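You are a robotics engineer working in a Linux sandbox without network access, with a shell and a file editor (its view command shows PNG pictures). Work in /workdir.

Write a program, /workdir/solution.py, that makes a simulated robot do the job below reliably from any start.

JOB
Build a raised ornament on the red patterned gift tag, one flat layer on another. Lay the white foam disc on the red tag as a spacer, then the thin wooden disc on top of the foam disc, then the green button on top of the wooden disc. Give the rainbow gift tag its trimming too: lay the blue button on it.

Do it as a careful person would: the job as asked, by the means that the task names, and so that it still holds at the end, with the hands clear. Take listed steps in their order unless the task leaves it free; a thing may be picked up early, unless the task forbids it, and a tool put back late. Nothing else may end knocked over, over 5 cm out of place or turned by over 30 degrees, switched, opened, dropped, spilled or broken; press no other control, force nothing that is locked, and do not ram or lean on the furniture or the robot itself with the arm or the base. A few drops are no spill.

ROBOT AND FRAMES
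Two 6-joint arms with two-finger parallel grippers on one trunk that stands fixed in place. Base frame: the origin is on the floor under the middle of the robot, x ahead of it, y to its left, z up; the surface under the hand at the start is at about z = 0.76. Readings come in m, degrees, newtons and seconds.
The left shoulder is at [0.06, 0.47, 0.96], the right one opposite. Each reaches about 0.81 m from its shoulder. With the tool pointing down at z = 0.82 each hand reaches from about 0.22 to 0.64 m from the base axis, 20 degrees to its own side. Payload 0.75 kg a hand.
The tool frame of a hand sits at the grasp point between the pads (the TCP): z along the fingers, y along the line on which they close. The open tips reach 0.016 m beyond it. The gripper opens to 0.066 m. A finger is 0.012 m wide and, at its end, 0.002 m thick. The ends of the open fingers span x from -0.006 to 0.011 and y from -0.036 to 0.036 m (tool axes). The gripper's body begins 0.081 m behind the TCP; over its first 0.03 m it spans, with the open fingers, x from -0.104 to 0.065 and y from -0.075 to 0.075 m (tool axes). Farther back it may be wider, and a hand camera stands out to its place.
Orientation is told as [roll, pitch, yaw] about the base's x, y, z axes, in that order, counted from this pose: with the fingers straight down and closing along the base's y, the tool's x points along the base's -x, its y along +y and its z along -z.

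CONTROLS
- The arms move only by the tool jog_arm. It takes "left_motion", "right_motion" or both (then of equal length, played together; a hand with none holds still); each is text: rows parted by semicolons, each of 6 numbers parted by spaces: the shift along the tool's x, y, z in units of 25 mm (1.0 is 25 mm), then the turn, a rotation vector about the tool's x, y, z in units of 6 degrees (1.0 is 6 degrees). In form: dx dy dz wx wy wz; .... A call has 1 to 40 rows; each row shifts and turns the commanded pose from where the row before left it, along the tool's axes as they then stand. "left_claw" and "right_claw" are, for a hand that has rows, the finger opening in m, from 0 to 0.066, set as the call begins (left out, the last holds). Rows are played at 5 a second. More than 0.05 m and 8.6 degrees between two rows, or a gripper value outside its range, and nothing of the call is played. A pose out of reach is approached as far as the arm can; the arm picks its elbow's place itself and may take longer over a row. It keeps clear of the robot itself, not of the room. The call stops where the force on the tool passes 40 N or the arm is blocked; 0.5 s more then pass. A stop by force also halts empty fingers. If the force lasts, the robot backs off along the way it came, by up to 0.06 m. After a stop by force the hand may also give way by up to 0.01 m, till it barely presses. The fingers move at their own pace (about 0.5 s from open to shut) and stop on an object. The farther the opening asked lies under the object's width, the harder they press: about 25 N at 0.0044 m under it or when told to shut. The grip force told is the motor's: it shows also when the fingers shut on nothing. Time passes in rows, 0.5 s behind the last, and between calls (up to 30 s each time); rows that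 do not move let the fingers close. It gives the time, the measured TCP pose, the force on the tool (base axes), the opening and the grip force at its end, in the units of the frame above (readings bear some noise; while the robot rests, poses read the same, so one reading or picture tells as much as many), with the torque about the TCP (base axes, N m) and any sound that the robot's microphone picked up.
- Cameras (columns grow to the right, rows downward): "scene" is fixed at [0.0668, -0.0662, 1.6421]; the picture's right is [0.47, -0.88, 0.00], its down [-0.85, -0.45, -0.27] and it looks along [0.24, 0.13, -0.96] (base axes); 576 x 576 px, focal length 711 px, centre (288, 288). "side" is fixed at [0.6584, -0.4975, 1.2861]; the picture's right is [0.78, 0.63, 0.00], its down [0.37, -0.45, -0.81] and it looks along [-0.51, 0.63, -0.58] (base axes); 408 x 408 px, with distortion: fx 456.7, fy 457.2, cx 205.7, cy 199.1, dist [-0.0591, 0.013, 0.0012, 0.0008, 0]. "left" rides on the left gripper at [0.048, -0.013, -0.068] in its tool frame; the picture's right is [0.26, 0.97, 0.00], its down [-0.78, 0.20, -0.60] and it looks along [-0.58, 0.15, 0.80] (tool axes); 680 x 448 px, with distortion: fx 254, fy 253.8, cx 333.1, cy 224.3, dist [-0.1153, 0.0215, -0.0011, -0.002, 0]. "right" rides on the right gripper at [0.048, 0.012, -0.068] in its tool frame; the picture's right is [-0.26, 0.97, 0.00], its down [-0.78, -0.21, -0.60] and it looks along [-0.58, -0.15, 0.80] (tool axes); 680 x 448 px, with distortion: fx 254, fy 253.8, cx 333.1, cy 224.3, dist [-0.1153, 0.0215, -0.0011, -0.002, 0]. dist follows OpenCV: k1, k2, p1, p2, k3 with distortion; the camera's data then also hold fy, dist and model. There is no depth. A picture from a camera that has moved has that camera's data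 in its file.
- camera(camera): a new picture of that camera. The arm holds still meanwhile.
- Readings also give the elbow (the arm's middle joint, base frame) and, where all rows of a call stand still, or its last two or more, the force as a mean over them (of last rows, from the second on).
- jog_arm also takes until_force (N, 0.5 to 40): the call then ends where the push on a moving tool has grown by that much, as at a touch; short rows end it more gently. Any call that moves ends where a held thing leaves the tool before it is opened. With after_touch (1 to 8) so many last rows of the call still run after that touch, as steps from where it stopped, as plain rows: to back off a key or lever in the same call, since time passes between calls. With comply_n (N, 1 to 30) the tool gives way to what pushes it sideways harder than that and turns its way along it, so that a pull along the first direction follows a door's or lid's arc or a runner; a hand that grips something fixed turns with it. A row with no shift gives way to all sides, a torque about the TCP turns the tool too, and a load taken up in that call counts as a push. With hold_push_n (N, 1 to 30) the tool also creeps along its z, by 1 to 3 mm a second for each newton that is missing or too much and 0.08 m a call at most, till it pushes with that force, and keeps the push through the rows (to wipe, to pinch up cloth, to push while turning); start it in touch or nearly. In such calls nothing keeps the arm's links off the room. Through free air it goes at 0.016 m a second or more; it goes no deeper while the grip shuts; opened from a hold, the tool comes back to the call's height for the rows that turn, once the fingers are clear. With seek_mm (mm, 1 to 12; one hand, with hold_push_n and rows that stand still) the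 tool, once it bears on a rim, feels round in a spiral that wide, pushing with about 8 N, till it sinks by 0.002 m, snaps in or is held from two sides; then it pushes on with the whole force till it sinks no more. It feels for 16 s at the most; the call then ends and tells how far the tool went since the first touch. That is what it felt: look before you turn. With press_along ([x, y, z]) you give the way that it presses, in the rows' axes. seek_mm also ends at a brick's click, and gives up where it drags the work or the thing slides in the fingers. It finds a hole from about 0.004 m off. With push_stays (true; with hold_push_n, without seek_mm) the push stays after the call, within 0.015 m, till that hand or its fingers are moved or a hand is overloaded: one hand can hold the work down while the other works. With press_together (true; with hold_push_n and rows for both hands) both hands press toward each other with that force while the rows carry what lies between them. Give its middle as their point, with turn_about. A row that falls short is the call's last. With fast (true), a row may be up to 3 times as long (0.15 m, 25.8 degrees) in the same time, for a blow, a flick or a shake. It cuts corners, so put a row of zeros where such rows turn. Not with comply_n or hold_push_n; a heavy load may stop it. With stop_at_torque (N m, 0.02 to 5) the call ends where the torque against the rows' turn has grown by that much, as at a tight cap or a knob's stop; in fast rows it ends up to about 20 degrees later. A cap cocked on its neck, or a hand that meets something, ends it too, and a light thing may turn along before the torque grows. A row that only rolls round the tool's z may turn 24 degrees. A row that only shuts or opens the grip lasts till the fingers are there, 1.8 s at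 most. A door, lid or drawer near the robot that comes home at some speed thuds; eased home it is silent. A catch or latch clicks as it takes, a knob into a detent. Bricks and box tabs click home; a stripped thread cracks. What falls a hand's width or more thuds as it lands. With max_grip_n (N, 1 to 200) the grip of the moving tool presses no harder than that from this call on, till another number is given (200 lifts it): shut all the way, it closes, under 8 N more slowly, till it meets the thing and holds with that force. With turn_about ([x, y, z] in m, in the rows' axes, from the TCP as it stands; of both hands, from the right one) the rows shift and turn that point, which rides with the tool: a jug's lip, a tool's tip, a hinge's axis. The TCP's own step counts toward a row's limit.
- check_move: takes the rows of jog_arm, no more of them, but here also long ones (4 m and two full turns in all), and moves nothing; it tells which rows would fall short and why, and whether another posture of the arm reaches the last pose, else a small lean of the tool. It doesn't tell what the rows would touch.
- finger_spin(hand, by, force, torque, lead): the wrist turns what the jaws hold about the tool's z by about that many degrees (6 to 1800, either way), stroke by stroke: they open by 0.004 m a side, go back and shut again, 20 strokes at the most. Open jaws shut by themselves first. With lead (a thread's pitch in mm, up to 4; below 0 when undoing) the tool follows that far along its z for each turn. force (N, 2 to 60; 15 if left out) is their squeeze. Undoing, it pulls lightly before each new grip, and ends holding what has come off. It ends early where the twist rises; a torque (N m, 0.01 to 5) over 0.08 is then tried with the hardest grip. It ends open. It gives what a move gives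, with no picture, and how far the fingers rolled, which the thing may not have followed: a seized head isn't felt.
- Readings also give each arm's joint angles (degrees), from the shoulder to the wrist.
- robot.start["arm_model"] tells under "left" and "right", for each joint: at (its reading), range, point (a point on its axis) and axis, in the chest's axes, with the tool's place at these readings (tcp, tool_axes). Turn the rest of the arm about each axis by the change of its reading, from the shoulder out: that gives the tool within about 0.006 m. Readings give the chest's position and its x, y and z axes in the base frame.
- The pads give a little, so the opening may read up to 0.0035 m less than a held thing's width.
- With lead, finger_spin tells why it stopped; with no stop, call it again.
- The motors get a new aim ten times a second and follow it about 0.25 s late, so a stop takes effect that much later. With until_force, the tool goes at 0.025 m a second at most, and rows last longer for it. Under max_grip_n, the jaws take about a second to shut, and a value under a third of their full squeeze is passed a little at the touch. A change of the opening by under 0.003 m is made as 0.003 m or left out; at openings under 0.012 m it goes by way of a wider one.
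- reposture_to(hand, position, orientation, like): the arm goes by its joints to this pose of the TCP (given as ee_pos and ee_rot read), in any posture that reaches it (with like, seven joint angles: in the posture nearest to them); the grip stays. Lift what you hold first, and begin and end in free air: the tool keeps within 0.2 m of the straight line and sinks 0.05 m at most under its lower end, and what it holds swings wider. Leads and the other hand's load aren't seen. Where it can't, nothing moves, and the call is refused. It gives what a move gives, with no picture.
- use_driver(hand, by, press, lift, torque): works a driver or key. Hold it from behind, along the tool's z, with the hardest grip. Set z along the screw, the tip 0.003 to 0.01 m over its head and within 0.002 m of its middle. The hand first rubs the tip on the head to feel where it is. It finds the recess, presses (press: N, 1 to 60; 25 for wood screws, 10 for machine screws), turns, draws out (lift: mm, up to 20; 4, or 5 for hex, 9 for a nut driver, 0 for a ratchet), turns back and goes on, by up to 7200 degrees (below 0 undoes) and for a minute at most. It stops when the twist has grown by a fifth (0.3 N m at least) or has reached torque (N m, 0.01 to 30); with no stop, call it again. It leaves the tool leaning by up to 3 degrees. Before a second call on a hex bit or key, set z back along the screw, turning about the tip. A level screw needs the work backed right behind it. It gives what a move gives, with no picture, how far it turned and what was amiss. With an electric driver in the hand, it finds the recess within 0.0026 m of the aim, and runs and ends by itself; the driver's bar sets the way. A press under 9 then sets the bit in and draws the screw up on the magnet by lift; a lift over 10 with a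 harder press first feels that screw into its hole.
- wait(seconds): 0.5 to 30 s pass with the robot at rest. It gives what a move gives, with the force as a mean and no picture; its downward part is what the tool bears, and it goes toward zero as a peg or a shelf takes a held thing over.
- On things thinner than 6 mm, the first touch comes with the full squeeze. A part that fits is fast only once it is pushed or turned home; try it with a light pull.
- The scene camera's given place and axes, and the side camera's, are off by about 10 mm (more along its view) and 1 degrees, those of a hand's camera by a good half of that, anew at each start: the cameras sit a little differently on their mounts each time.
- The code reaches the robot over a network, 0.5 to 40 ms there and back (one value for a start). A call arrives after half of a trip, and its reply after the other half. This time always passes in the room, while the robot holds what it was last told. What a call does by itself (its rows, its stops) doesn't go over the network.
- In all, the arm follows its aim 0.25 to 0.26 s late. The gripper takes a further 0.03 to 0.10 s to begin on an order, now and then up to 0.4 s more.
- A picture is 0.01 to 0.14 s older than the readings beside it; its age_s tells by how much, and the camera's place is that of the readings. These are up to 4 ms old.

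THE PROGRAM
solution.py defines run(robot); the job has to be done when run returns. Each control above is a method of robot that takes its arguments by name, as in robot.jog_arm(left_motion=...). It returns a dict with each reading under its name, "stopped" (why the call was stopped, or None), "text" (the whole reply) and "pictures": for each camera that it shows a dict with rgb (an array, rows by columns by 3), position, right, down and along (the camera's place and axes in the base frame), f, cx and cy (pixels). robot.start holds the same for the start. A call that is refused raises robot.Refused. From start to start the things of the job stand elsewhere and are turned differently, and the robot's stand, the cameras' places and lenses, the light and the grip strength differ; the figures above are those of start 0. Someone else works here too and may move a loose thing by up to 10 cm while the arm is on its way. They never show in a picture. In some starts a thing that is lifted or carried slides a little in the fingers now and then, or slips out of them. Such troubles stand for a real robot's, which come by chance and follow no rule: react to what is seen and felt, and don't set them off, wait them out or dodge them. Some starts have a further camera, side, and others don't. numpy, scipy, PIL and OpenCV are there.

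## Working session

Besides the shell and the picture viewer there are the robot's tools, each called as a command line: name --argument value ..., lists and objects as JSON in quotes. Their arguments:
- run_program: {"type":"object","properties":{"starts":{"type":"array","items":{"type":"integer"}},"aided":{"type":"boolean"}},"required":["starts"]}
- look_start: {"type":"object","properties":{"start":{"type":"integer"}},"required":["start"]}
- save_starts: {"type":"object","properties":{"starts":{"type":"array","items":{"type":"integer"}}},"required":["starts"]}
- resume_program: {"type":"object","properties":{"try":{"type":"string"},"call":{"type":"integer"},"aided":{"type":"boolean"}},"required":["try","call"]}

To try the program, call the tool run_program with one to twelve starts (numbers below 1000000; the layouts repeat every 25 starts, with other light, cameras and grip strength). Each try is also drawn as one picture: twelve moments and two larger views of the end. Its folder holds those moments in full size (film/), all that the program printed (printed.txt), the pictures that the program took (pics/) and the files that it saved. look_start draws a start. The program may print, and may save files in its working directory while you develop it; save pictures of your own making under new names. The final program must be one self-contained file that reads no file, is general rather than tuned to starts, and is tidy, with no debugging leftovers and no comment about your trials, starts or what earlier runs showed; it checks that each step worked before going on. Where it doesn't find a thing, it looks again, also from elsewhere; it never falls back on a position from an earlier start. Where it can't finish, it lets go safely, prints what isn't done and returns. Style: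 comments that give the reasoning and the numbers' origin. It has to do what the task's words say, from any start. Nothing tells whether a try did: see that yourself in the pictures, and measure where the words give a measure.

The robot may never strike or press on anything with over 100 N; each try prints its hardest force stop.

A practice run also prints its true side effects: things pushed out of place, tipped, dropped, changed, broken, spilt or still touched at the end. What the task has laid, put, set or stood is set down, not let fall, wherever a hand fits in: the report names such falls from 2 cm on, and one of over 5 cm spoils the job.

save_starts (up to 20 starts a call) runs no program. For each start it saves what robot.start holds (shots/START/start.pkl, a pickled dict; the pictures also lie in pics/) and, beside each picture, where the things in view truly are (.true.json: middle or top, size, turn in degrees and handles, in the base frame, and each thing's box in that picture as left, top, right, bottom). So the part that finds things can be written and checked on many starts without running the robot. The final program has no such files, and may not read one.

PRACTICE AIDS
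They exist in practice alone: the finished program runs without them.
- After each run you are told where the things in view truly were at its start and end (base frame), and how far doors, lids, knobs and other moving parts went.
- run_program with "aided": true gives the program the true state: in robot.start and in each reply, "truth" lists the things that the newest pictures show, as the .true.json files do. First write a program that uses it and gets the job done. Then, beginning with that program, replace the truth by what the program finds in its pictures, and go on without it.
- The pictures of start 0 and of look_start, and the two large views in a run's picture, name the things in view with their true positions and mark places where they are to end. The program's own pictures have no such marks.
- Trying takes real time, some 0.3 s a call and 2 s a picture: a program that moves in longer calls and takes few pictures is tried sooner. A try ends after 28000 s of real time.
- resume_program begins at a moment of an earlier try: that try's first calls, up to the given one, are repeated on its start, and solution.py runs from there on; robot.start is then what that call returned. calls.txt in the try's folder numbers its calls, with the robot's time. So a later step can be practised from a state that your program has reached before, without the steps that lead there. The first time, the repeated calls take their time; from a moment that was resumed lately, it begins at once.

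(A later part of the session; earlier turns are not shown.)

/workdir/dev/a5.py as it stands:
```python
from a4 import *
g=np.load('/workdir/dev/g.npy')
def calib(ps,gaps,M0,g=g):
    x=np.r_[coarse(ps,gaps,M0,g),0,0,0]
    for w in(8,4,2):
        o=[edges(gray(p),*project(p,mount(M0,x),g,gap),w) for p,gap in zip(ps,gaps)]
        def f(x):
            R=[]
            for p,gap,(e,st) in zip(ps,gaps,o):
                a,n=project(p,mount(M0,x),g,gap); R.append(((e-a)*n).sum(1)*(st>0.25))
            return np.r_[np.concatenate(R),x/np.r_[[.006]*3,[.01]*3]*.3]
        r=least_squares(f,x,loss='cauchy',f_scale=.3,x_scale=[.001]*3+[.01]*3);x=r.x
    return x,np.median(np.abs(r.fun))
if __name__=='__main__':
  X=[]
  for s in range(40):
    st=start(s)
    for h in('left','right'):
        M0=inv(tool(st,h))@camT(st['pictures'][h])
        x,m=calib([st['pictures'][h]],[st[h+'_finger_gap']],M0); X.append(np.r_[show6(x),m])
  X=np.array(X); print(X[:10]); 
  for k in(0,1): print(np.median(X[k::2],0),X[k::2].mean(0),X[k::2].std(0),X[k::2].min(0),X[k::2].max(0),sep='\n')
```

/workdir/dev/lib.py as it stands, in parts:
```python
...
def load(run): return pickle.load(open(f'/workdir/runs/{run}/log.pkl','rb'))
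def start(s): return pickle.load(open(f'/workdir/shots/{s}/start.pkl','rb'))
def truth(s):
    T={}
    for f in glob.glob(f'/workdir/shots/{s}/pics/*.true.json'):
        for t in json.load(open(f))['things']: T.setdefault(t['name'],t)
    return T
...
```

```bash
cd /workdir; cat src/p1_view.py; cat src/p2_find.py
```

```text
# ---------------------------------------------------------------- pictures

def told_pose(picture):
    return pose_of(picture["position"], square_axes(np.array([picture[k] for k in ("right", "down", "along")]).T))


def to_pixels(picture, points):
    """Pixel places of points in the camera's frame; far-off directions are cut, as the lens model folds back there."""
    depth = np.maximum(points[..., 2], np.hypot(points[..., 0], points[..., 1]) / 2.4 + 1e-6)
    x, y = points[..., 0] / depth, points[..., 1] / depth
    k1, k2, p1, p2, k3 = (float(k) for k in picture.get("dist", (0,) * 5))
    r2 = x * x + y * y
    gain = 1 + r2 * (k1 + r2 * (k2 + r2 * k3))
    u = picture["f"] * (x * gain + 2 * p1 * x * y + p2 * (r2 + 2 * x * x)) + picture["cx"]
    v = picture.get("fy", picture["f"]) * (y * gain + p1 * (r2 + 2 * y * y) + 2 * p2 * x * y) + picture["cy"]
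    return np.stack([u, v], -1) - 0.5


def sample(image, pixels):
    return ndimage.map_coordinates(image, [pixels[..., 1], pixels[..., 0]], order=1, mode="nearest")


def blur(image, sigma):
    return cv2.GaussianBlur(image, (0, 0), sigma)


def shrink(mask, cells):
    kernel = np.ones((2 * cells + 1,) * 2, np.uint8)
    return cv2.erode(mask.astype(np.uint8), kernel, borderValue=0) > 0


def grid(area, step, height):
    """Points of a level grid, rows along y and columns along x."""
    x, y = np.meshgrid(np.arange(area[0], area[1], step), np.arange(area[2], area[3], step))
    return np.dstack([x, y, np.full_like(x, height)]).astype(np.float32)


def around(place, reach):
    return place[0] - reach, place[0] + reach, place[1] - reach, place[1] + reach


def is_dark(colour):
    """Dark and without a tint: the robot, or the mat."""
    return (colour[..., 0] < -0.55) & (np.hypot(colour[..., 1] + 0.1, colour[..., 2] + 0.2) < 0.25)


class View:
    """A picture with the pose of its camera, its colours against the table's, and a mask of the usable pixels."""

    def __init__(self, picture):
        self.picture = picture
        self.pose = told_pose(picture)
        rgb = picture["rgb"].astype(np.float32) + 12        # the 12 calms the grain in dark parts
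        logs = np.log(rgb)
        colour = np.dstack([np.log(rgb.mean(2)), logs[..., 0] - logs[..., 1], logs[..., 1] - logs[..., 2]])
        some = cv2.blur(colour, (5, 5))[::4, ::4].reshape(-1, 3)
        bright = some[:, 0] > np.percentile(some[:, 0], 95) - 0.6
        woody = bright & (abs(some[:, 1] - 0.17) < 0.25) & (abs(some[:, 2] - 0.35) < 0.27)
        self.colour = colour - np.median(some[woody if woody.sum() > 100 else bright], 0)
        self.usable = shrink(np.ones(rgb.shape[:2], bool), 2).astype(np.uint8)

    def pixels(self, points):
        points = np.asarray(points)
        return to_pixels(self.picture, apply(np.linalg.inv(self.pose).astype(points.dtype), points))

    def cover(self, points, margin=4):
        """Marks the outline of a convex body, given by its corner points, as not showing the table."""
        outline = cv2.convexHull(np.round(self.pixels(points)).astype(np.int32))
        cv2.fillConvexPoly(self.usable, outline, 0)
        cv2.polylines(self.usable, [outline], True, 0, 2 * margin)

    def from_above(self, points, step):
        """The colours at the points of a grid, and which of them are seen, at 17 degrees to the table or steeper."""
        pixels = self.pixels(points).astype(np.float32)
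        distance = np.linalg.norm(points - self.pose[:3, 3].astype(np.float32), axis=-1)
        seen = cv2.remap(self.usable, pixels, None, cv2.INTER_NEAREST) > 0
        seen &= self.pose[2, 3] - points[..., 2] > 0.3 * distance
        source = self.colour
        if seen.any():
            pixels_a_cell = step * self.picture["f"] / np.median(distance[seen])
            if pixels_a_cell > 1.3:
                source = blur(source, 0.4 * pixels_a_cell)
        return cv2.remap(source, pixels, None, cv2.INTER_LINEAR, borderMode=cv2.BORDER_REPLICATE), seen


# ---------------------------------------------------------------- the hand camera against its fingers

def finger_edges(gap):
    """Points on the three straight edges of each fingertip's outline, with the edges' directions and the side."""
    far = np.array([TIP_FAR, gap / 2, TIP_Z])
    near = np.array([TIP_NEAR, gap / 2, TIP_Z])
    outer = near + [0, TIP_THICK, 0]
    length = 28 * MM                                        # farther back the finger is rounded
    lines = ((far + np.r_[SLOPE_FAR, -1] * length, far, np.linspace(0, 0.93, 14)),
             (far, near, np.linspace(0.2, 0.8, 6)),
             (outer, outer + np.r_[SLOPE_NEAR, -1] * length, np.linspace(0.08, 1, 14)))
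    rows = [np.r_[(a + (b - a) * t) * (1, side, 1), (b - a) * (1, side, 1), side]
            for side in (-1, 1) for a, b, parts in lines for t in parts]
    rows = np.array(rows)
    return rows[:, :3], rows[:, 3:6], rows[:, 6]


def finger_outline(picture, mount, gap):
    """Pixel places of the edge points and the normals that point away from the finger."""
    points, directions, sides = finger_edges(gap)
    to_camera = np.linalg.inv(mount)
    pixels = to_pixels(picture, apply(to_camera, points))
    along = to_pixels(picture, apply(to_camera, points + 0.01 * directions)) - pixels
    along /= np.linalg.norm(along, axis=1, keepdims=True)
    return pixels, np.c_[along[:, 1], -along[:, 0]] * sides[:, None]


def fit_mount(shots, nominal):
    """The camera's pose in the tool frame from (picture, gap) pairs, and the share of edge points that fit it."""
    greys = [np.sqrt(picture["rgb"].astype(np.float32).mean(2) + 4) for picture, _ in shots]
    # The camera sits some 5 mm off its told place: first try all shifts up to 20 mm for the strongest outline.
    steps = np.arange(-19.5, 20, 1.5) * MM
    shifts = np.array(np.meshgrid(steps, steps, steps)).reshape(3, -1).T
    contrast = 0
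    for (picture, gap), grey in zip(shots, greys):
        normals = finger_outline(picture, nominal, gap)[1]
        pixels = to_pixels(picture, apply(np.linalg.inv(nominal), finger_edges(gap)[0] - shifts[:, None]))
        soft = blur(grey, 2)
        contrast = contrast + (sample(soft, pixels + 4 * normals) - sample(soft, pixels - 4 * normals)).mean(1)
    change = np.r_[shifts[contrast.argmax()], 0, 0, 0]
    for reach in (8, 4, 2):
        offsets = np.arange(-reach, reach + 0.1, 0.25)
        found = []
        for (picture, gap), grey in zip(shots, greys):
            pixels, normals = finger_outline(picture, nudged(nominal, change), gap)
            profiles = sample(grey, pixels[:, None] + normals[:, None] * offsets[:, None])
            rise = ndimage.gaussian_filter1d(profiles, 3, axis=1, order=1)
            # A finger in front of the dark mat has no edge; such points are left out.
            found.append((pixels + normals * offsets[rise.argmax(1), None], rise.max(1) > 0.08))

        def misses(trial):
            parts = []
            for (picture, gap), (edges, clear) in zip(shots, found):
                pixels, normals = finger_outline(picture, nudged(nominal, trial), gap)
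                parts.append(((edges - pixels) * normals).sum(1) * clear)
            return np.r_[np.concatenate(parts), 0.3 * trial / spread(6 * MM, 0.6)]

        fit = least_squares(misses, change, loss="cauchy", f_scale=0.3, x_scale=spread(MM, 0.6))
        change = fit.x
    fitting = (abs(fit.fun[:-6]) < 0.7) & np.concatenate([clear for _, clear in found])
    return nudged(nominal, change), fitting.mean()


def cover_fingers(view, tool, gap):
    """Masks both fingers, slice by slice; from 30 mm behind the tip on they bulge outward."""
    def slice_at(back, side):
        bulge = 0.9 * max(0.0, back - 30 * MM)
        near, far = TIP_NEAR + SLOPE_NEAR[0] * back, TIP_FAR + SLOPE_FAR[0] * back
        inner, outer = gap / 2 + SLOPE_FAR[1] * back, gap / 2 + TIP_THICK + SLOPE_NEAR[1] * back + bulge
        return [(x, side * y, TIP_Z - back) for x, y in
                ((far, inner), (near, inner), (near + 0.3 * bulge, outer), (far, outer))]

    for side in (-1, 1):
        for back in np.arange(0, 70, 5) * MM:
            view.cover(apply(tool, slice_at(back, side) + slice_at(back + 5 * MM, side)))


# ---------------------------------------------------------------- the hand camera against the table

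def detail(colour, seen):
    """The fine pattern of a top view at an even contrast: wood grain counts, soft shadows and gloss do not."""
    weight = seen.astype(np.float32)[..., None]

    def mean(values, sigma):
        return blur(values * weight, sigma).reshape(values.shape) / (blur(weight, sigma)[..., None] + 1e-6)

    pattern = mean(colour, 1.0) - mean(colour, 3.5)
    strength = mean((pattern ** 2).sum(2, keepdims=True), 5.0)
    return pattern * weight / np.sqrt(strength + 0.02 ** 2), shrink(seen, 3)


class TableMap:
    """The scene camera's picture, used as a map on which the hand cameras' pictures are placed."""

    def __init__(self, view):
        self.view = view

    def ground(self, camera, step):
        """A grid on the table and on the mat, as far as a camera at that pose sees it well."""
        height = camera[2, 3] - TABLE
        x0, x1, y0, y1 = around(camera[:3, 3] + 0.8 * height * camera[:3, 2], min(2.2 * height, 0.35))
        points = grid((max(x0, AREA[0]), max(x1, AREA[0] + 0.1), y0, y1), step, TABLE)
        colour, seen = self.view.from_above(points, step)
        points[..., 2] += MAT * (blur(is_dark(colour).astype(np.float32), 3 * MM / step) > 0.4)
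        return points

    def search(self, view, tool):
        """A first pose for the view: the best match among turns of up to 7.5 degrees about the tool's TCP."""
        step, slack = 5 * MM, 5
        points = self.ground(view.pose, step)
        pattern, known = detail(*self.view.from_above(points, step))
        pattern = np.pad(pattern * known[..., None], ((slack, slack), (slack, slack), (0, 0)))
        mount = np.linalg.inv(tool) @ view.pose
        best, best_pose = -np.inf, view.pose
        turns = np.radians(np.arange(-7.5, 8, 3))
        for turn in np.array(np.meshgrid(turns, turns, turns)).reshape(3, -1).T:
            view.pose = nudged(tool, np.r_[0, 0, 0, turn]) @ mount
            own, seen = detail(*view.from_above(points, step))
            own *= seen[..., None]
            match = cv2.matchTemplate(pattern, own, cv2.TM_CCORR) / np.sqrt((own ** 2).sum() + 1)
            if match.max() > best:
                row, column = np.unravel_index(match.argmax(), match.shape)
                best, best_pose = match.max(), shifted(view.pose, np.array([column - slack, row - slack, 0]) * step)
        view.pose = best_pose

    def equations(self, view, points, step):
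        """Normal equations for changes of (the view's pose, the scene camera's pose), and the patterns' likeness."""
        own, seen = detail(*view.from_above(points, step))
        mapped, known = detail(*self.view.from_above(points, step))
        both = seen & known
        if both.sum() < 200:
            return np.zeros((12, 12)), np.zeros(12), 0.0
        dot = [blur((a * b).sum(2), 6)[both] for a, b in ((own, mapped), (own, own), (mapped, mapped))]
        likeness = dot[0] / np.sqrt(dot[1] * dot[2] + 1e-6)
        slope_y, slope_x = (slope[both] for slope in np.gradient((own + mapped) / 2, step, axis=(0, 1)))
        columns = []
        for camera, sign in ((view.pose, 1), (self.view.pose, -1)):
            # How the pattern slides over the table when that camera is shifted or turned.
            ray = (points[both] - camera[:3, 3])[:, None]
            slope = np.stack([slope_x, slope_y, -(slope_x * ray[..., 0] + slope_y * ray[..., 1]) / ray[..., 2]], -1)
            columns += [sign * slope, sign * np.cross(ray, slope)]
        jacobian = np.concatenate(columns, -1).reshape(-1, 12)
        miss = (own - mapped)[both]
        # Patches that differ (a thing moved, or stands high) count little; about 20 cells share one error.
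        weight = np.repeat(np.clip(likeness, 0.05, 1) ** 2 / (1 + (miss ** 2).sum(1)) / 20, 3)
        weighted = jacobian.T * weight
        return weighted @ jacobian, weighted @ miss.ravel(), float(likeness.mean())

    def place(self, views, doubts):
        """Refines the poses of the views, coarse to fine; returns how well each matches the map, from 0 to 1.

        doubts(poses) gives what speaks against the poses (the views', then the scene camera's), in standard
        deviations.
        """
        everyone = list(views) + [self.view]
        size = 6 * len(everyone)
        for step, rounds in ((4 * MM, 5), (2 * MM, 4), (1.3 * MM, 3)):
            grounds = [self.ground(view.pose, step) for view in views]
            for _ in range(rounds):
                def doubts_after(change):
                    return doubts([nudged(view.pose, part) for view, part in zip(everyone, change.reshape(-1, 6))])

                now = doubts_after(np.zeros(size))
                slopes = np.array([(doubts_after(1e-6 * unit) - now) / 1e-6 for unit in np.eye(size)])
                matrix, vector, likeness = slopes @ slopes.T, -slopes @ now, []
                for i, (view, points) in enumerate(zip(views, grounds)):
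                    block, part, alike = self.equations(view, points, step)
                    index = np.r_[6 * i:6 * i + 6, size - 6:size]
                    matrix[np.ix_(index, index)] += block
                    vector[index] += part
                    likeness.append(alike)
                for view, change in zip(everyone, np.linalg.solve(matrix, vector).reshape(-1, 6)):
                    view.pose = nudged(view.pose, change)
        return likeness


# ---------------------------------------------------------------- finding the things

EDGE_WEIGHTS = np.array([1.0, 2.5, 2.5], np.float32)       # tints differ less than brightness, and shadows spare them


def has_colour(colour, disc):
    return ((colour >= disc.low) & (colour <= disc.high)).all(-1)


def find_disc(view, disc, area, foot=TABLE):
    """The likeliest middle of a disc that rests at height foot, to about 1 mm, and a score from 0 to 1.

    A place scores if it has the disc's colour just inside the rim, and a step to another colour (for wood on
    wood: to the shadow at its foot) nearly all round.
    """
    step = MM
    pad = int(disc.radius / step) + 5
    points = grid(np.array(area) + np.array([-1, 1, -1, 1]) * pad * step, step, foot + disc.height)
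    colour, seen = view.from_above(points, step)
    colour = blur(colour, 0.7)
    fits = has_colour(colour, disc) & seen
    directions = circle(24)

    def at(image, rows, columns, radius):
        offsets = np.round(directions * radius / step).astype(int)
        return image[rows[:, None] + offsets[:, 1], columns[:, None] + offsets[:, 0]]

    ring = np.zeros((2 * pad + 1,) * 2, np.float32)
    cv2.circle(ring, (pad, pad), int(round(disc.radius / step)) - 3, 1, 2)
    share = cv2.filter2D(fits.astype(np.float32), -1, ring / ring.sum())
    rows, columns = np.nonzero(share[pad:-pad, pad:-pad] > 0.6)
    best = (None, 0.0)
    for first in range(0, len(rows), 20000):
        row, column = rows[first:first + 20000] + pad, columns[first:first + 20000] + pad
        fall = (at(colour, row, column, disc.radius - 1.6 * MM) - at(colour, row, column, disc.radius + 1.6 * MM))
        fall *= EDGE_WEIGHTS
        edge = np.maximum(fall[..., 0] / RIM_STEP[disc], np.hypot(fall[..., 1], fall[..., 2]) / 0.4)
        edge = np.tanh(edge) * at(seen, row, column, disc.radius + 1.6 * MM) * at(fits, row, column, disc.radius - 3 * MM)
        # The weaker half of the rim decides, so that corners between other things don't pass.
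        score = 0.7 * np.sort(edge, axis=1)[:, 3:15].mean(1) + 0.3 * edge.mean(1)
        if score.max() > best[1]:
            k = score.argmax()
            best = (np.r_[points[row[k], column[k], :2], foot].astype(float), float(score[k]))
    return best


RIM_STEP = {FOAM: 0.4, WOOD: 0.1, GREEN: 0.6, BLUE: 0.6}


def tag_picture(tag, turn, step):
    """The tints of a tag seen from above, and the mask of its outline."""
    half = int(0.56 * np.hypot(tag.length, tag.width) / step)
    x, y = np.meshgrid(*[np.arange(-half, half + 1) * step] * 2)
    along = x * np.cos(turn) + y * np.sin(turn) + tag.length / 2
    across = abs(y * np.cos(turn) - x * np.sin(turn))
    inside = (along > 0) & (along < tag.length) & (across < tag.width / 2)
    inside &= along + across < tag.length + tag.width / 2 - tag.cut
    stations = (np.arange(len(tag.tints)) + 0.5) * tag.length / len(tag.tints)
    tints = np.dstack([np.interp(along, stations, channel) for channel in np.array(tag.tints).T])
    return (tints * inside[..., None]).astype(np.float32), inside


def find_tag(views, tag):
    """A tag's middle and turn from views that may each show a part, and a score: the share of it that is seen right."""
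    step = 2 * MM
    points = grid(np.array(AREA) + (-0.06, 0, 0, 0), step, TABLE)
    total = np.zeros(points.shape[:2] + (2,), np.float32)
    count = np.zeros(points.shape[:2], np.float32)
    for view in views:
        colour, seen = view.from_above(points, step)
        seen &= ~is_dark(colour)                            # an arm is in the way
        if tag is not RED:
            seen &= colour[..., 1] < 0.42                   # the red tag would pass for a very strong pink
        total += colour[..., 1:] * seen[..., None]
        count += seen
    known = np.minimum(count, 1)
    evidence = np.dstack([total / np.maximum(count, 1)[..., None], known])
    best = (None, 0.0, 0.0)
    for turn in np.radians(np.arange(0, 360, 5)):
        tints, _ = tag_picture(tag, turn, step)
        energy = (tints ** 2).sum(2)
        # By how much the tag explains the tints better than bare table does.
        gain = cv2.matchTemplate(evidence, np.dstack([2 * tints, -energy]), cv2.TM_CCORR) / energy.sum()
        if gain.max() > best[2]:
            row, column = np.array(np.unravel_index(gain.argmax(), gain.shape)) + len(tints) // 2
            best = (points[row, column].astype(float), turn, float(gain.max()))
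    return best


def fit_disc(view, disc, guess, reach=3 * MM):
    """The middle of a disc's foot from a close view, its apparent size against the true one, and the rim's strength.

    The top rim and the visible half of the foot rim are laid where the colour changes most across them.
    """
    step = 0.25 * MM
    top = guess[2] + disc.height
    camera = view.pose[:3, 3]
    points = grid(around(guess, disc.radius + reach + 1.5 * disc.height + 3 * MM), step, top)
    colour, seen = view.from_above(points, step)
    slope_y, slope_x = np.gradient(blur(colour * EDGE_WEIGHTS, 0.4 * MM / step), step / MM, axis=(0, 1))
    # Seen in the plane of the top, the foot lies a little nearer to the camera.
    sink = disc.height / (camera[2] - guess[2])
    directions = circle(48)
    facing = directions @ (camera[:2] - guess[:2]) > 0.3 * apart(camera, guess)
    offsets = np.arange(-int(reach / step), int(reach / step) + 1)
    rows, columns = (o.reshape(-1, 1) for o in np.meshgrid(offsets, offsets, indexing="ij"))
    normals = np.r_[directions, directions[facing]]
    best = (guess, 1.0, -1.0)
    for size in np.arange(0.92, 1.081, 0.01):
        rim = guess[:2] + directions * disc.radius * size
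        rim = np.r_[rim, rim[facing] + (camera[:2] - rim[facing]) * sink]
        cells = np.round((rim - points[0, 0, :2]) / step).astype(int)
        row = np.clip(rows + cells[:, 1], 0, len(points) - 1)
        column = np.clip(columns + cells[:, 0], 0, points.shape[1] - 1)
        across = slope_x[row, column] * normals[:, :1] + slope_y[row, column] * normals[:, 1:]
        strength = np.linalg.norm(across, axis=-1)
        score = (strength / (strength + 0.15) * seen[row, column]).mean(1)
        if score.max() > best[2]:
            k = score.argmax()
            best = (guess + np.array([columns[k, 0], rows[k, 0], 0]) * step, float(size), float(score[k]))
    return best
```

```bash
cd /workdir; cat dev/lib.py dev/kin.py dev/d1.py; cat solution.py
```

```text
import pickle,cv2,numpy as np,json,glob
from scipy.spatial.transform import Rotation as Rot
from scipy.optimize import least_squares
from scipy import ndimage as ndi
R0=np.diag([-1.,1,-1])
np.set_printoptions(precision=4,suppress=True,linewidth=170)
def T_of(p,R):
    T=np.eye(4);T[:3,:3]=R;T[:3,3]=p;return T
def tool(r,h):
    return T_of(r[h+'_ee_pos'], Rot.from_euler('xyz',r[h+'_ee_rot'],degrees=True).as_matrix()@R0)
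def camT(p):
    R=np.array([p['right'],p['down'],p['along']]).T
    u,_,v=np.linalg.svd(R)
    return T_of(p['position'],u@v)
def inv(T): return np.linalg.inv(T)
def expT(x): return T_of(x[:3],Rot.from_rotvec(x[3:6]).as_matrix())
def logT(T): return np.r_[T[:3,3],Rot.from_matrix(T[:3,:3]).as_rotvec()]
def show6(x): return np.r_[x[:3]*1000,np.degrees(x[3:6])].round(2)
def xf(T,P): return np.asarray(P)@T[:3,:3].T+T[:3,3]
def proj(p,Pc):
    Pc=np.asarray(Pc,float); z=np.maximum(Pc[...,2],1e-4)
    x=Pc[...,0]/z;y=Pc[...,1]/z
    k1,k2,p1,p2,k3=p.get('dist',np.zeros(5))
    r2=x*x+y*y; d=1+r2*(k1+r2*(k2+r2*k3))
    xd=x*d+2*p1*x*y+p2*(r2+2*x*x); yd=y*d+p1*(r2+2*y*y)+2*p2*x*y
    return np.stack([p['f']*xd+p['cx']-OFF,p.get('fy',p['f'])*yd+p['cy']-OFF],-1)
OFF=0.5
def rays(p,uv):
    uv=np.asarray(uv,float)
    xd=(uv[...,0]+OFF-p['cx'])/p['f'];yd=(uv[...,1]+OFF-p['cy'])/p.get('fy',p['f'])
    k1,k2,p1,p2,k3=p.get('dist',np.zeros(5))
    x,y=xd.copy(),yd.copy()
    for _ in range(25):
        r2=x*x+y*y; d=1+r2*(k1+r2*(k2+r2*k3))
        x=(xd-2*p1*x*y-p2*(r2+2*x*x))/d; y=(yd-p1*(r2+2*y*y)-2*p2*x*y)/d
    return np.stack([x,y,np.ones_like(x)],-1)
def onplane(p,T,uv,z=0.76):
    d=rays(p,uv)@T[:3,:3].T
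    return T[:3,3]+d*((z-T[2,3])/d[...,2])[...,None]
def load(run): return pickle.load(open(f'/workdir/runs/{run}/log.pkl','rb'))
def start(s): return pickle.load(open(f'/workdir/shots/{s}/start.pkl','rb'))
def truth(s):
    T={}
    for f in glob.glob(f'/workdir/shots/{s}/pics/*.true.json'):
        for t in json.load(open(f))['things']: T.setdefault(t['name'],t)
    return T
def mont(ims,cols,size=None):
    if size: ims=[cv2.resize(i,size,interpolation=cv2.INTER_AREA) for i in ims]
    ims=list(ims)
    while len(ims)%cols: ims.append(np.zeros_like(ims[0]))
    return np.vstack([np.hstack(ims[i:i+cols]) for i in range(0,len(ims),cols)])
from lib import *
IDX=[0,1,3,4,5,6]
class Kin:
    def __init__(s,st,h):
        m=st['arm_model'][h]
        s.at=np.radians(m['at'])[IDX]; s.ax=np.array(m['axis'])[IDX]; s.ax/=np.linalg.norm(s.ax,axis=1)[:,None]
        s.pt=np.array(m['point'])[IDX]+st['chest position']
        R=np.array(m['tool_axes']).T;u,_,v=np.linalg.svd(R)
        s.T0=T_of(np.array(m['tcp'])+st['chest position'],u@v)
    def fk(s,q,jac=False):
        T=np.eye(4);A=[];P=[]
        for a,p,d in zip(s.ax,s.pt,q-s.at):
            A.append(T[:3,:3]@a);P.append(xf(T,p))
            R=cv2.Rodrigues(a*d)[0]; T=T@T_of(p-R@p,R)
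        T=T@s.T0
        if not jac: return T
        A=np.array(A);P=np.array(P)
        return T,np.r_[np.cross(A,T[:3,3]-P).T,A.T],A,P
    def ik(s,T,q):
        for _ in range(20):
            Tq,J,_,_=s.fk(q,True)
            e=np.r_[T[:3,3]-Tq[:3,3],Rot.from_matrix(T[:3,:3]@Tq[:3,:3].T).as_rotvec()]
            q=q+np.linalg.solve(J.T@J+1e-7*np.eye(6),J.T@e)
        return q
def joints(r,h): return np.radians(r[h+'_joint angles'])[IDX]
def diff(B,A): return np.r_[B[:3,3]-A[:3,3],Rot.from_matrix(B[:3,:3]@A[:3,:3].T).as_rotvec()]
import lib,vis,time,json,numpy as np
from vis import *
N={FOAM:"spare dauber foam",WOOD:"wooden disc",GREEN:"green button",BLUE:"blue button",RED:"red gift tag",RAINBOW:"rainbow gift tag"}
for s in range(40):
    st=lib.start(s);tr=lib.truth(s);v=View(st['pictures']['scene']);t0=time.time()
    out=[]
    for d in DISCS:
        p,sc=find_disc(v,d,AREA)
        v2=View(st['pictures']['scene']);P=np.array(tr[N[d]]['centre'])
        if p is not None and apart(p,P)<.035: P=p
        v2.cover(np.c_[circle(12)*d.radius+P[:2],np.full(12,.765)],1)
        p2,sc2=find_disc(v2,d,AREA)
        out.append('%s %4.0f %.2f/%.2f'%(d.name[:4],apart(p,tr[N[d]]['centre'])*1000 if p is not None else -1,sc,sc2))
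    for t in TAGS:
        p,turn,sc=find_tag([v],t); out.append('%s %3.0f %3.0f %.2f'%(t.name[:4],apart(p,tr[N[t]]['centre'])*1000,(np.degrees(turn)-tr[N[t]]['yaw'])%360,sc))
    print('%2d'%s,' | '.join(out),'%.1f'%((time.time()-t0)))
import numpy as np, pickle, cv2
from scipy.spatial.transform import Rotation as Rot
np.set_printoptions(precision=2,suppress=True,linewidth=170)
R0=np.diag([-1.,1,-1])
def T_of(p,R):
    T=np.eye(4);T[:3,:3]=R;T[:3,3]=p;return T
def tool(r,h): return T_of(r[h+'_ee_pos'], Rot.from_euler('xyz',r[h+'_ee_rot'],degrees=True).as_matrix()@R0)
def xf(T,P): return np.asarray(P)@T[:3,:3].T+T[:3,3]
IDX=[0,1,3,4,5,6]
class Kin:
    def __init__(s,st,h):
        m=st['arm_model'][h]
        s.at=np.radians(m['at'])[IDX]; s.ax=np.array(m['axis'])[IDX]; s.ax/=np.linalg.norm(s.ax,axis=1)[:,None]
        s.pt=np.array(m['point'])[IDX]+st['chest position']
        R=np.array(m['tool_axes']).T;u,_,v=np.linalg.svd(R)
        s.T0=T_of(np.array(m['tcp'])+st['chest position'],u@v)
    def fk(s,q,jac=False):
        T=np.eye(4);A=[];P=[]
        for a,p,d in zip(s.ax,s.pt,q-s.at):
            A.append(T[:3,:3]@a);P.append(xf(T,p))
            R=cv2.Rodrigues(a*d)[0]; T=T@T_of(p-R@p,R)
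        T=T@s.T0
        if not jac: return T
        A=np.array(A);P=np.array(P)
        return T,np.r_[np.cross(A,T[:3,3]-P).T,A.T],A,P
    def ik(s,T,q):
        for _ in range(20):
            Tq,J,_,_=s.fk(q,True)
            e=np.r_[T[:3,3]-Tq[:3,3],Rot.from_matrix(T[:3,:3]@Tq[:3,:3].T).as_rotvec()]
            q=q+np.linalg.solve(J.T@J+1e-7*np.eye(6),J.T@e)
        return q
def joints(r,h): return np.radians(r[h+'_joint angles'])[IDX]
def diff(B,A): return np.r_[B[:3,3]-A[:3,3],Rot.from_matrix(B[:3,:3]@A[:3,:3].T).as_rotvec()]
def ori(yaw,tilt=0):
    return Rot.from_euler('z',yaw,degrees=True).as_matrix()@Rot.from_euler('y',-tilt,degrees=True).as_matrix()@R0
def run(robot):
    h='right';K=Kin(robot.start,h)
    S={'cmd':tool(robot.start,h)}
    def rep(tag,r):
        q=K.ik(tool(r,h),joints(r,h)); qc=K.ik(S['cmd'],q)
        print(tag,r['t'],np.array(r[h+'_ee_pos'])*1000,r[h+'_ee_rot'],'c-r',np.degrees(qc-q),'F',r[h+'_wrist_force'],r['stopped'])
        S['r']=r
        return r
    def move(p,R,tag='move',step=.025,**kw):
        p=np.array(p);p0,Ra=S['cmd'][:3,3],S['cmd'][:3,:3]
        rv=Rot.from_matrix(Ra.T@R).as_rotvec()
        n=int(max(1,np.ceil(np.linalg.norm(p-p0)/step),np.ceil(np.degrees(np.linalg.norm(rv))/7)))
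        rows=[]
        for i in range(n):
            Ri=Ra@Rot.from_rotvec(rv*i/n).as_matrix()
            rows.append(' '.join('%.5f'%v for v in np.r_[Ri.T@(p-p0)/n/0.025,np.degrees(rv)/n/6]))
        r=robot.jog_arm(right_motion=';'.join(rows),**kw)
        S['cmd']=T_of(p,R)
        return rep(tag,r)
    R=ori(50)
    move([.33,-.22,.83],R,right_claw=.03)
    for t in(.5,.5,1,2,4,8,16): rep('wait',robot.wait(seconds=t))
    move([.33,-.22,.87],R)
    for t in(.5,.5,1,2,4,8,16): rep('wait',robot.wait(seconds=t))
    move([.33,-.22,.79],R)
    for z in np.arange(.787,.75,-.003): move([.33,-.22,z],R,'dn%.3f'%z)
    move([.33,-.22,.82],R)
    r=move([.33,-.22,.74],R,'until',until_force=10); print(r['text'].split('left_ee')[0]);print(r['text'][-300:])
    move([.33,-.22,.74],R,'zero')
    move([.33,-.22,.80],R,'up60')
    r=robot.reposture_to(hand=h,position=[.33,-.22,.84],orientation=[0,0,50]);S['cmd']=T_of([.33,-.22,.84],R);rep('repost',r)
    move([.33,-.22,.84],R,'zero')
    move([.33,-.22,.88],R,'up')
    move([.33,-.22,.84],R,'dn')
    print(robot.check_move(right_motion='0 0 2 0 0 0;-16 0 0 0 0 0')['text'])
    print(robot.check_move(right_motion='0 0 2 0 0 0;0 8 0 0 0 0'))
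```

View /workdir/start0/pics/000_scene.png

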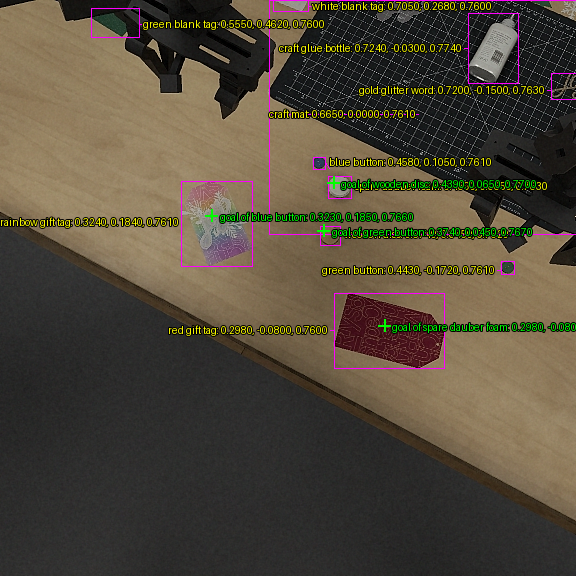

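View /workdir/start0/pics/000_right.png

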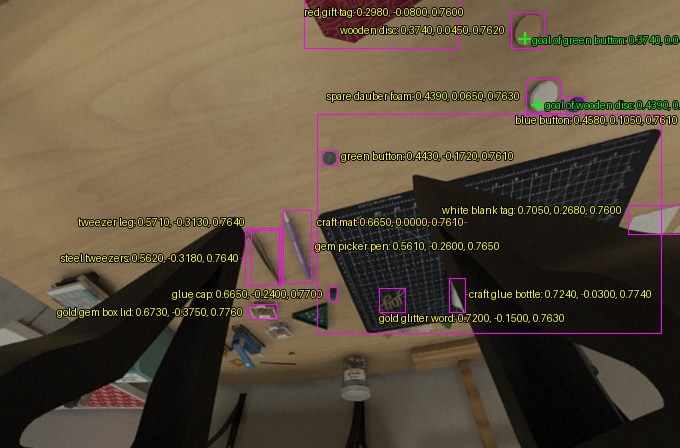

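```bash
cd /workdir; cat dev/b2.py; python3 -c "
import sys; sys.path.insert(0,'dev')
from lib import *
L=load('004_start0')
for i,e in enumerate(L): 
    h=e.get('h'); r=e.get('r')
    print(i,e['tag'],h, (r[h+'_ee_pos'],r[h+'_ee_rot'],r[h+'_finger_gap']) if r and h else '', 'pic' if e.get('pic') is not None else '')
" | head -60; cat shots/0/pics/*scene.true.json | head -c 3000
```

```text
from a5 import *
import sys
class Grid:
    def __init__(s,res,x0=.19,x1=.85,y0=-.45,y1=.45):
        s.res=res;s.x0=x0;s.y0=y0
        gx,gy=np.meshgrid(np.arange(x0,x1,res),np.arange(y0,y1,res)); s.P=np.stack([gx,gy,np.full_like(gx,.76)],-1).astype(np.float32)
def fingermask(p,M,gap):
    m=np.ones(p['rgb'].shape[:2],np.uint8)
    xa,xb,za,zb,t,fdx,fdy,ndx,ndy,y0=g
    for s in(-1,1):
        pts=[]
        for d in np.linspace(0,.07,15):
            bul=max(0,d-.03)*.9
            pts+=[[xb+fdx*d,gap/2+fdy*d,za-d],[xa+ndx*d,gap/2+fdy*d,za-d],[xa+ndx*d+bul*.3,gap/2+t+ndy*d+bul,za-d],[xb+fdx*d,gap/2+t+ndy*d+bul,za-d]]
        Pc=xf(inv(M),np.array(pts)*[1,s,1]); 
        n=Pc[:,:2]/np.maximum(Pc[:,2:],.004)
        k=len(n)//4
        for i in range(k-1):
            q=n[4*i:4*i+8]; r=np.linalg.norm(q,axis=1,keepdims=True); q=q*np.minimum(1,2.3/r)
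            uv=proj(p,np.c_[q,np.ones(8)])
            cv2.fillConvexPoly(m,cv2.convexHull(np.int32(uv)),0)
    return cv2.erode(m,np.ones((9,9)))
def ortho(e,T,G):
    p=e['pic']
    Pc=xf(inv(T).astype(np.float32),G.P)
    uv=proj(p,Pc).astype(np.float32)
    dist=np.linalg.norm(Pc,axis=-1)
    ok=(Pc[...,2]>0.02)&(np.hypot(Pc[...,0],Pc[...,1])<2.2*Pc[...,2])&((T[2,3]-.76)/dist>.3)
    ok&=cv2.remap(e['mask'],uv[...,0],uv[...,1],cv2.INTER_NEAREST)>0
    pix=np.median(dist[ok]) /p['f'] if ok.any() else 1
    src=e['gray'] if G.res<pix else cv2.GaussianBlur(e['gray'],(0,0),.45*G.res/pix)
    return cv2.remap(src,uv[...,0],uv[...,1],cv2.INTER_LINEAR),ok
def band(im,ok,s1,s2):
    w=ok.astype(np.float32)
    nb=lambda a,s:cv2.GaussianBlur(a*w,(0,0),s)/(cv2.GaussianBlur(w,(0,0),s)+1e-6)
    b=nb(im,s1)-nb(im,s2)
    b=b/np.sqrt(nb(b*b,s2*1.5)+.02**2)
    return b*w,cv2.erode(ok.astype(np.uint8),np.ones((int(s2*2)|1,)*2))>0
def align(e,T,refs,levels,verbose=False):
    for lv in levels:
        G,rb,rok=refs[lv]
        for it in range(6):
            b,ok=band(*ortho(e,T,G),1,3.5)
            ok&=rok
            if ok.sum()<200: return T,0,None
            gy,gx=np.gradient((b+rb)/2)
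            P=G.P[ok].astype(float); d=P-T[:3,3]
            # motion of the seen point when the camera moves by (t,w)
            J=np.zeros((len(P),6))
            gr=np.c_[gx[ok],gy[ok]]/G.res; g3=np.c_[gr,-(gr*d[:,:2]).sum(1)/d[:,2]]
            J=np.c_[g3,np.cross(d,g3)]
            r=(b-rb)[ok]
            bl=lambda a:cv2.GaussianBlur(a,(0,0),6)
            ncc=(bl(b*rb)/np.sqrt(bl(b*b)*bl(rb*rb)+1e-6))[ok]
            w=np.clip(ncc,.05,1)**2/(1+(r/1.)**2)
            H=(J*w[:,None]).T@J
            x=np.linalg.solve(H+np.diag(1/np.r_[[.01]*3,[.05]*3]**2)*20,J.T@(w*r))
            T=T_of(T[:3,3]+x[:3],Rot.from_rotvec(x[3:]).as_matrix()@T[:3,:3])
            if verbose: print(lv,show6(x),ncc.mean())
    return T,ncc.mean(),np.sqrt(np.diag(np.linalg.inv(H/20)))
def shift(e,T,ref):
    G,rb,rok=ref
    b,ok=band(*ortho(e,T,G),1,3.5); b=b*ok;k=12
    c=cv2.matchTemplate(np.pad(rb*rok,k).astype(np.float32),b.astype(np.float32),cv2.TM_CCORR)
    iy,ix=np.unravel_index(c.argmax(),c.shape)
    return T_of([(ix-k)*G.res,(iy-k)*G.res,0],np.eye(3))@T
def prep(e,mounts):
    e['gray']=np.log(e['pic']['rgb'].astype(np.float32)[...,1]+25)
    if e['h']=='scene':
        e['mask']=np.ones(e['gray'].shape,np.uint8)
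    else: e['mask']=fingermask(e['pic'],mounts[e['h']][1],e['r'][e['h']+'_finger_gap'])
    e['mask'][[0,1,-1,-2]]=0;e['mask'][:,[0,1,-1,-2]]=0
if __name__=='__main__':
  run=sys.argv[1]; L=load(run)
  E=[e for e in L if 'pic' in e and e['tag'] in('scene','pose')]
  mounts={}
  for h in('left','right'):
    es=[e for e in L if 'pic' in e and e['h']==h and e['tag']=='gap'][:5]
    M0=np.mean([inv(tool(e['r'],h))@camT(e['pic']) for e in L if 'pic' in e and e['h']==h],0)
    u,_,v=np.linalg.svd(M0[:3,:3]);M0[:3,:3]=u@v
    x,m=calib([e['pic'] for e in es],[e['r'][h+'_finger_gap'] for e in es],M0); mounts[h]=(M0,mount(M0,x))
  for e in E:
    e['T0']=camT(e['pic'])
    if e['h']!='scene': e['T0']=e['T0']@inv(mounts[e['h']][0])@mounts[e['h']][1]
    prep(e,mounts)
  # scene pose from the true boxes
  sc=E[0]; p=sc['pic']
  tr=[t for t in sc['truth'] if t['name'] in("spare dauber foam","wooden disc","green button","blue button") and 'box' in t] if isinstance(sc['truth'],list) else [t for t in sc['truth']['things'] if t['name'] in("spare dauber foam","wooden disc","green button","blue button")]
  print(tr[:1])
  tj=json.load(open(f"/workdir/shots/{run.split('start')[1]}/pics/000_scene.true.json"))['things']
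  tr=[t for t in tj if t['name'] in("spare dauber foam","wooden disc","green button","blue button") and 'box' in t]
  P=np.array([t['centre'] for t in tr]);uv=np.array([[(t['box'][0]+t['box'][2])/2,(t['box'][1]+t['box'][3])/2] for t in tr])-.5
  r=least_squares(lambda x:np.r_[(proj(p,xf(inv(mount(sc['T0'],x)),P))-uv).ravel()/.5,x/np.r_[[.01]*3,[.017]*3]],np.zeros(6));print(show6(r.x),r.fun)
  sc['T']=mount(sc['T0'],r.x)
  refs={}
  for res in(.004,.002,.0012):
    G=Grid(res);refs[res]=(G,*band(*ortho(sc,sc['T'],G),1,3.5))
  for e in E[1:]:
    T=shift(e,e['T0'],refs[.004])
    e['T'],e['q'],sd=align(e,T,refs,(.004,.002,.0012))
    M=mounts[e['h']][1]; A=e['T0']@inv(M);B=e['T']@inv(M)
    print(e['h'],A[:3,3],e['r'][e['h']+'_ee_rot'],'err',show6(np.r_[B[:3,3]-A[:3,3],Rot.from_matrix(B[:3,:3]@A[:3,:3].T).as_rotvec()]),round(float(e['q']),2),show6(sd)[2:] if sd is not None else None,flush=True)
  pickle.dump((E,mounts),open(f'/workdir/dev/al_{run}.pkl','wb'))
0 start None  
1 move left ([0.3598, 0.3983, 0.9464], [-0.2, 0.8, 0.0], 0.0661) 
2 move right ([0.361, -0.3976, 0.9467], [0.3, 0.6, 0.0], 0.0661) 
{"time_s": 0.0, "things": [{"name": "spare dauber foam", "centre": [0.439, 0.065, 0.763], "size": [0.03, 0.03, 0.007], "yaw": 106.0, "tilt": 0, "foot_top_z": [0.76, 0.767], "box": [328, 176, 351, 198]}, {"name": "red gift tag", "centre": [0.298, -0.08, 0.76], "size": [0.072, 0.128, 0.0], "yaw": -168.0, "tilt": 0, "foot_top_z": [0.76, 0.76], "box": [334, 293, 444, 368]}, {"name": "wooden disc", "centre": [0.374, 0.045, 0.762], "size": [0.025, 0.025, 0.004], "yaw": 102.0, "tilt": 0, "foot_top_z": [0.76, 0.764], "box": [320, 226, 340, 245]}, {"name": "green button", "centre": [0.443, -0.172, 0.761], "size": [0.016, 0.016, 0.003], "yaw": 140.0, "tilt": 0, "foot_top_z": [0.76, 0.763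], "box": [501, 261, 514, 274]}, {"name": "blue button", "centre": [0.458, 0.105, 0.761], "size": [0.016, 0.016, 0.003], "yaw": 61.0, "tilt": 0, "foot_top_z": [0.76, 0.763], "box": [313, 157, 325, 169]}, {"name": "rainbow gift tag", "centre": [0.324, 0.184, 0.761], "size": [0.079, 0.11, 0.003], "yaw": -41.0, "tilt": 0, "foot_top_z": [0.76, 0.763], "box": [181, 181, 252, 266]}, {"name": "gem picker pen", "centre": [0.561, -0.26, 0.765], "size": [0.011, 0.01, 0.142], "yaw": 83.0, "tilt": 90, "foot_top_z": [0.76, 0.77]}, {"name": "tweezer leg", "centre": [0.571, -0.313, 0.764], "moves": "turns", "axis": [0.0, 0.0, 1.0], "pivot": [0.604, -0.317, 0.764], "now": -0.0, "shut_open": [0.0, 5.0]}, {"name": "steel tweezers", "centre": [0.562, -0.318, 0.764], "size": [0.115, 0.005, 0.009], "yaw": 177.0, "tilt": 0, "foot_top_z": [0.76, 0.769]}, {"name": "glue cap", "centre": [0.665, -0.24, 0.77], "size": [0.013, 0.011, 0.021], "yaw": -90.0, "tilt": 0, "foot_top_z": [0.76, 0.781]}, {"name": "craft mat", "centre": [0.665, 0.0, 0.761], "size": [0.43, 0.303, 0.002], "yaw": -90.0, "tilt": 0, "foot_top_z": [0.76, 0.762], "box": [269, 0, 576, 234]}, {"name": "gold glitter word", "centre": [0.72, -0.15, 0.763], "size": [0.052, 0.054, 0.001], "yaw": -90.0, "tilt": 0, "foot_top_z": [0.762, 0.763], "box": [551, 73, 576, 99]}, {"name": "green blank tag", "centre": [0.555, 0.462, 0.76], "size": [0.06, 0.108, 0.0], "yaw": -96.0, "tilt": 0, "foot_top_z": [0.76, 0.76], "box": [91, 8, 139, 37]}, {"name": "craft glue bottle", "centre": [0.724, -0.03, 0.774], "size": [0.042, 0.024, 0.108], "yaw": -90.0, "tilt": 90, "foot_top_z": [0.761, 0.788], "box": [468, 13, 518, 83]}, {"name": "white blank tag", "centre": [0.705, 0.268, 0.76], "size": [0.06, 0.108, 0.0], "yaw": -87.0, "tilt": 0, "foot_top_z": [0.76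, 0.76], "box": [273, 0, 308, 11]}, {"name": "gold gem box lid", "centre": [0.673, -0.375, 0.776], "handles": [[0.656, -0.37, 0.776]], "moves": "turns", "axis": [0.24, 0.97, 0.0], "pivot": [0.692, -0.379, 0.775], "now": -0.0, "shut_open": [0.0, 150.0]}]}Traceback (most recent call last):
  File "<string>", line 7, in <module>
    print(i,e['tag'],h, (r[h+'_ee_pos'],r[h+'_ee_rot'],r[h+'_finger_gap']) if r and h else '', 'pic' if e.get('pic') is not None else '')
                         ~^^^^^^^^^^^^^
KeyError: 'scene_ee_pos'
```

```bash
cd /workdir; python3 -c "
import sys; sys.path.insert(0,'dev')
from lib import *
L=load('004_start0')
for i,e in enumerate(L): 
    h=e.get('h'); r=e.get('r')
    print(i,e['tag'],h, (r[h+'_ee_pos'],r[h+'_ee_rot'],r[h+'_finger_gap']) if r and h in ('left','right') else '', 'pic' if e.get('pic') is not None else '')
print(L[0].keys()); print(L[5]['pic'].keys()); print(L[1]['r'].keys())
st=start(0); print(st.keys()); print(st['arm_model']['right'])
" | head -70; tail -3 /dev/null
```

```text
0 start None  
1 move left ([0.3598, 0.3983, 0.9464], [-0.2, 0.8, 0.0], 0.0661) 
2 move right ([0.361, -0.3976, 0.9467], [0.3, 0.6, 0.0], 0.0661) 
3 scene scene  pic
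4 move right ([0.3312, -0.2804, 0.8049], [-0.3, -0.6, 89.6], 0.0661) 
5 gap right ([0.3312, -0.2803, 0.8048], [-0.3, -0.6, 89.6], 0.0661) 
6 gap right ([0.3312, -0.2803, 0.8048], [-0.3, -0.6, 89.6], 0.0661) pic
7 gap right ([0.3309, -0.2798, 0.8044], [-0.3, -0.5, 89.8], 0.0549) 
8 gap right ([0.3309, -0.2798, 0.8044], [-0.3, -0.5, 89.8], 0.0549) pic
9 gap right ([0.332, -0.2792, 0.8042], [-0.6, -0.7, 89.8], 0.044) 
10 gap right ([0.332, -0.2792, 0.8042], [-0.6, -0.7, 89.8], 0.044) pic
11 gap right ([0.332, -0.2792, 0.8041], [-0.6, -0.6, 89.8], 0.033) 
12 gap right ([0.332, -0.2792, 0.8041], [-0.6, -0.6, 89.8], 0.033) pic
13 gap right ([0.3319, -0.2792, 0.8041], [-0.6, -0.6, 89.7], 0.0221) 
14 gap right ([0.3319, -0.2792, 0.8041], [-0.6, -0.6, 89.7], 0.0221) pic
15 gap right ([0.3318, -0.2792, 0.804], [-0.6, -0.6, 89.8], 0.0109) 
16 gap right ([0.3318, -0.2792, 0.804], [-0.6, -0.6, 89.8], 0.0109) pic
17 gap right ([0.3319, -0.2792, 0.804], [-0.6, -0.6, 89.8], 0.0) 
18 gap right ([0.3319, -0.2792, 0.804], [-0.6, -0.6, 89.8], 0.0) pic
19 gap right ([0.3318, -0.2792, 0.804], [-0.6, -0.6, 89.7], 0.03) 
20 gap right ([0.3318, -0.2792, 0.804], [-0.6, -0.6, 89.7], 0.03) pic
21 gap right ([0.3318, -0.2791, 0.804], [-0.6, -0.6, 89.9], 0.0661) 
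22 gap right ([0.3318, -0.2791, 0.804], [-0.6, -0.6, 89.9], 0.0661) pic
23 move right ([0.4199, -0.1553, 0.9043], [0.1, -0.5, 43.9], 0.0661) 
24 pose right ([0.4199, -0.1553, 0.9043], [0.1, -0.5, 43.9], 0.0661) pic
25 move right ([0.4565, 0.0, 0.8236], [-0.1, -15.7, 49.9], 0.0661) 
26 pose right ([0.4565, 0.0, 0.8236], [-0.1, -15.7, 49.9], 0.0661) pic
27 move right ([0.4539, -0.002, 0.8318], [-0.1, -14.1, 49.9], 0.0661) 
28 move right ([0.4575, 0.0029, 0.8268], [-0.1, -16.4, 49.9], 0.0661) 
29 pose right ([0.4575, 0.0029, 0.8268], [-0.1, -16.4, 49.9], 0.0661) pic
30 move right ([0.3325, -0.0414, 0.8471], [-1.2, 0.5, 16.4], 0.0661) 
31 pose right ([0.3325, -0.0414, 0.8471], [-1.2, 0.5, 16.4], 0.0661) pic
32 move right ([0.4216, -0.1319, 0.8088], [-0.3, -0.8, 60.5], 0.0661) 
33 pose right ([0.4216, -0.1319, 0.8088], [-0.3, -0.8, 60.5], 0.0661) pic
34 move right ([0.4151, -0.139, 0.8149], [0.5, 1.9, 60.5], 0.0661) 
35 move right ([0.4221, -0.1326, 0.809], [-0.3, -0.8, 60.5], 0.0661) 
36 pose right ([0.4221, -0.1326, 0.809], [-0.3, -0.8, 60.5], 0.0661) pic
37 move right ([0.4475, -0.0245, 0.824], [-0.1, -8.7, 49.3], 0.0661) 
38 pose right ([0.4475, -0.0245, 0.824], [-0.1, -8.7, 49.3], 0.0661) pic
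39 move right ([0.3218, -0.0876, 0.7891], [-0.5, 1.2, 44.6], 0.0661) 
40 pose right ([0.3218, -0.0876, 0.7891], [-0.5, 1.2, 44.6], 0.0661) pic
41 move right ([0.3192, -0.0903, 0.816], [-0.6, 1.7, 44.6], 0.0661) 
42 move right ([0.3244, -0.0825, 0.8083], [-0.1, -0.9, 44.6], 0.0661) 
43 pose right ([0.3244, -0.0825, 0.8083], [-0.1, -0.9, 44.6], 0.0661) pic
44 move right ([0.4375, -0.0781, 0.8644], [0.2, -0.3, -2.1], 0.0661) 
45 pose right ([0.4375, -0.0781, 0.8644], [0.2, -0.3, -2.1], 0.0661) pic
46 move right ([0.463, 0.0096, 0.9031], [-0.2, -19.5, 50.1], 0.0661) 
47 pose right ([0.463, 0.0096, 0.9031], [-0.2, -19.5, 50.1], 0.0661) pic
48 move right ([0.4634, 0.01, 0.9264], [-0.2, -19.3, 50.0], 0.0661) 
49 move right ([0.4652, 0.0123, 0.9078], [-0.2, -20.4, 50.1], 0.0661) 
50 pose right ([0.4652, 0.0123, 0.9078], [-0.2, -20.4, 50.1], 0.0661) pic
51 move right ([0.3432, -0.1054, 0.8104], [0.4, 1.4, 71.8], 0.0661) 
52 pose right ([0.3432, -0.1054, 0.8104], [0.4, 1.4, 71.8], 0.0661) pic
53 move right ([0.4537, 0.0089, 0.8633], [-0.1, -17.4, 51.0], 0.0661) 
54 pose right ([0.4537, 0.0089, 0.8633], [-0.1, -17.4, 51.0], 0.0661) pic
55 move right ([0.4533, 0.008, 0.8795], [-0.1, -16.1, 50.9], 0.0661) 
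56 move right ([0.4556, 0.011, 0.8686], [-0.1, -17.9, 50.9], 0.0661) 
57 pose right ([0.4556, 0.011, 0.8686], [-0.1, -17.9, 50.9], 0.0661) pic
58 move right ([0.3921, -0.1928, 0.8517], [0.5, 0.3, 69.5], 0.0661) 
59 pose right ([0.3921, -0.1928, 0.8517], [0.5, 0.3, 69.5], 0.0661) pic
60 move right ([0.404, -0.1243, 0.8234], [0.1, -0.7, 36.5], 0.0661) 
61 pose right ([0.404, -0.1243, 0.8234], [0.1, -0.7, 36.5], 0.0661) pic
62 move right ([0.4006, -0.1276, 0.8345], [-0.2, 1.9, 36.5], 0.0661) 
63 move right ([0.4063, -0.1214, 0.8283], [0.2, -0.8, 36.5], 0.0661) 
64 pose right ([0.4063, -0.1214, 0.8283], [0.2, -0.8, 36.5], 0.0661) pic
65 move right ([0.4602, -0.0158, 0.8035], [-0.2, -13.4, 48.7], 0.0661) 
66 pose right ([0.4602, -0.0158, 0.8035], [-0.2, -13.4, 48.7], 0.0661) pic
67 move right ([0.4533, -0.0653, 0.8396], [-0.1, -0.2, 46.0], 0.0661) 
68 pose right ([0.4533, -0.0653, 0.8396], [-0.1, -0.2, 46.0], 0.0661) pic
69 move right ([0.4548, -0.0646, 0.8693], [-0.1, -0.2, 46.0], 0.0661) Traceback (most recent call last):
  File "<string>", line 8, in <module>
    print(L[0].keys()); print(L[5]['pic'].keys()); print(L[1]['r'].keys())
                              ~~~~^^^^^^^
KeyError: 'pic'
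Exception ignored on flushing sys.stdout:
BrokenPipeError: [Errno 32] Broken pipe
```

```bash
cd /workdir; python3 -c "
import sys; sys.path.insert(0,'dev')
from lib import *
L=load('004_start0')
print(L[0].keys()); print(L[5]['pic'].keys()); print(L[1]['r'].keys())
st=start(0); print(st.keys()); print(st['arm_model']['right'])
N=['spare dauber foam','wooden disc','green button','blue button','red gift tag','rainbow gift tag']
for s in range(25):
    t=truth(s); print(s,' | '.join('%.3f %.3f'%tuple(t[n]['centre'][:2]) for n in N), list(start(s)['pictures']))
"
```

```text
dict_keys(['tag', 'r'])Traceback (most recent call last):
  File "<string>", line 5, in <module>
    print(L[0].keys()); print(L[5]['pic'].keys()); print(L[1]['r'].keys())
                              ~~~~^^^^^^^
KeyError: 'pic'
```

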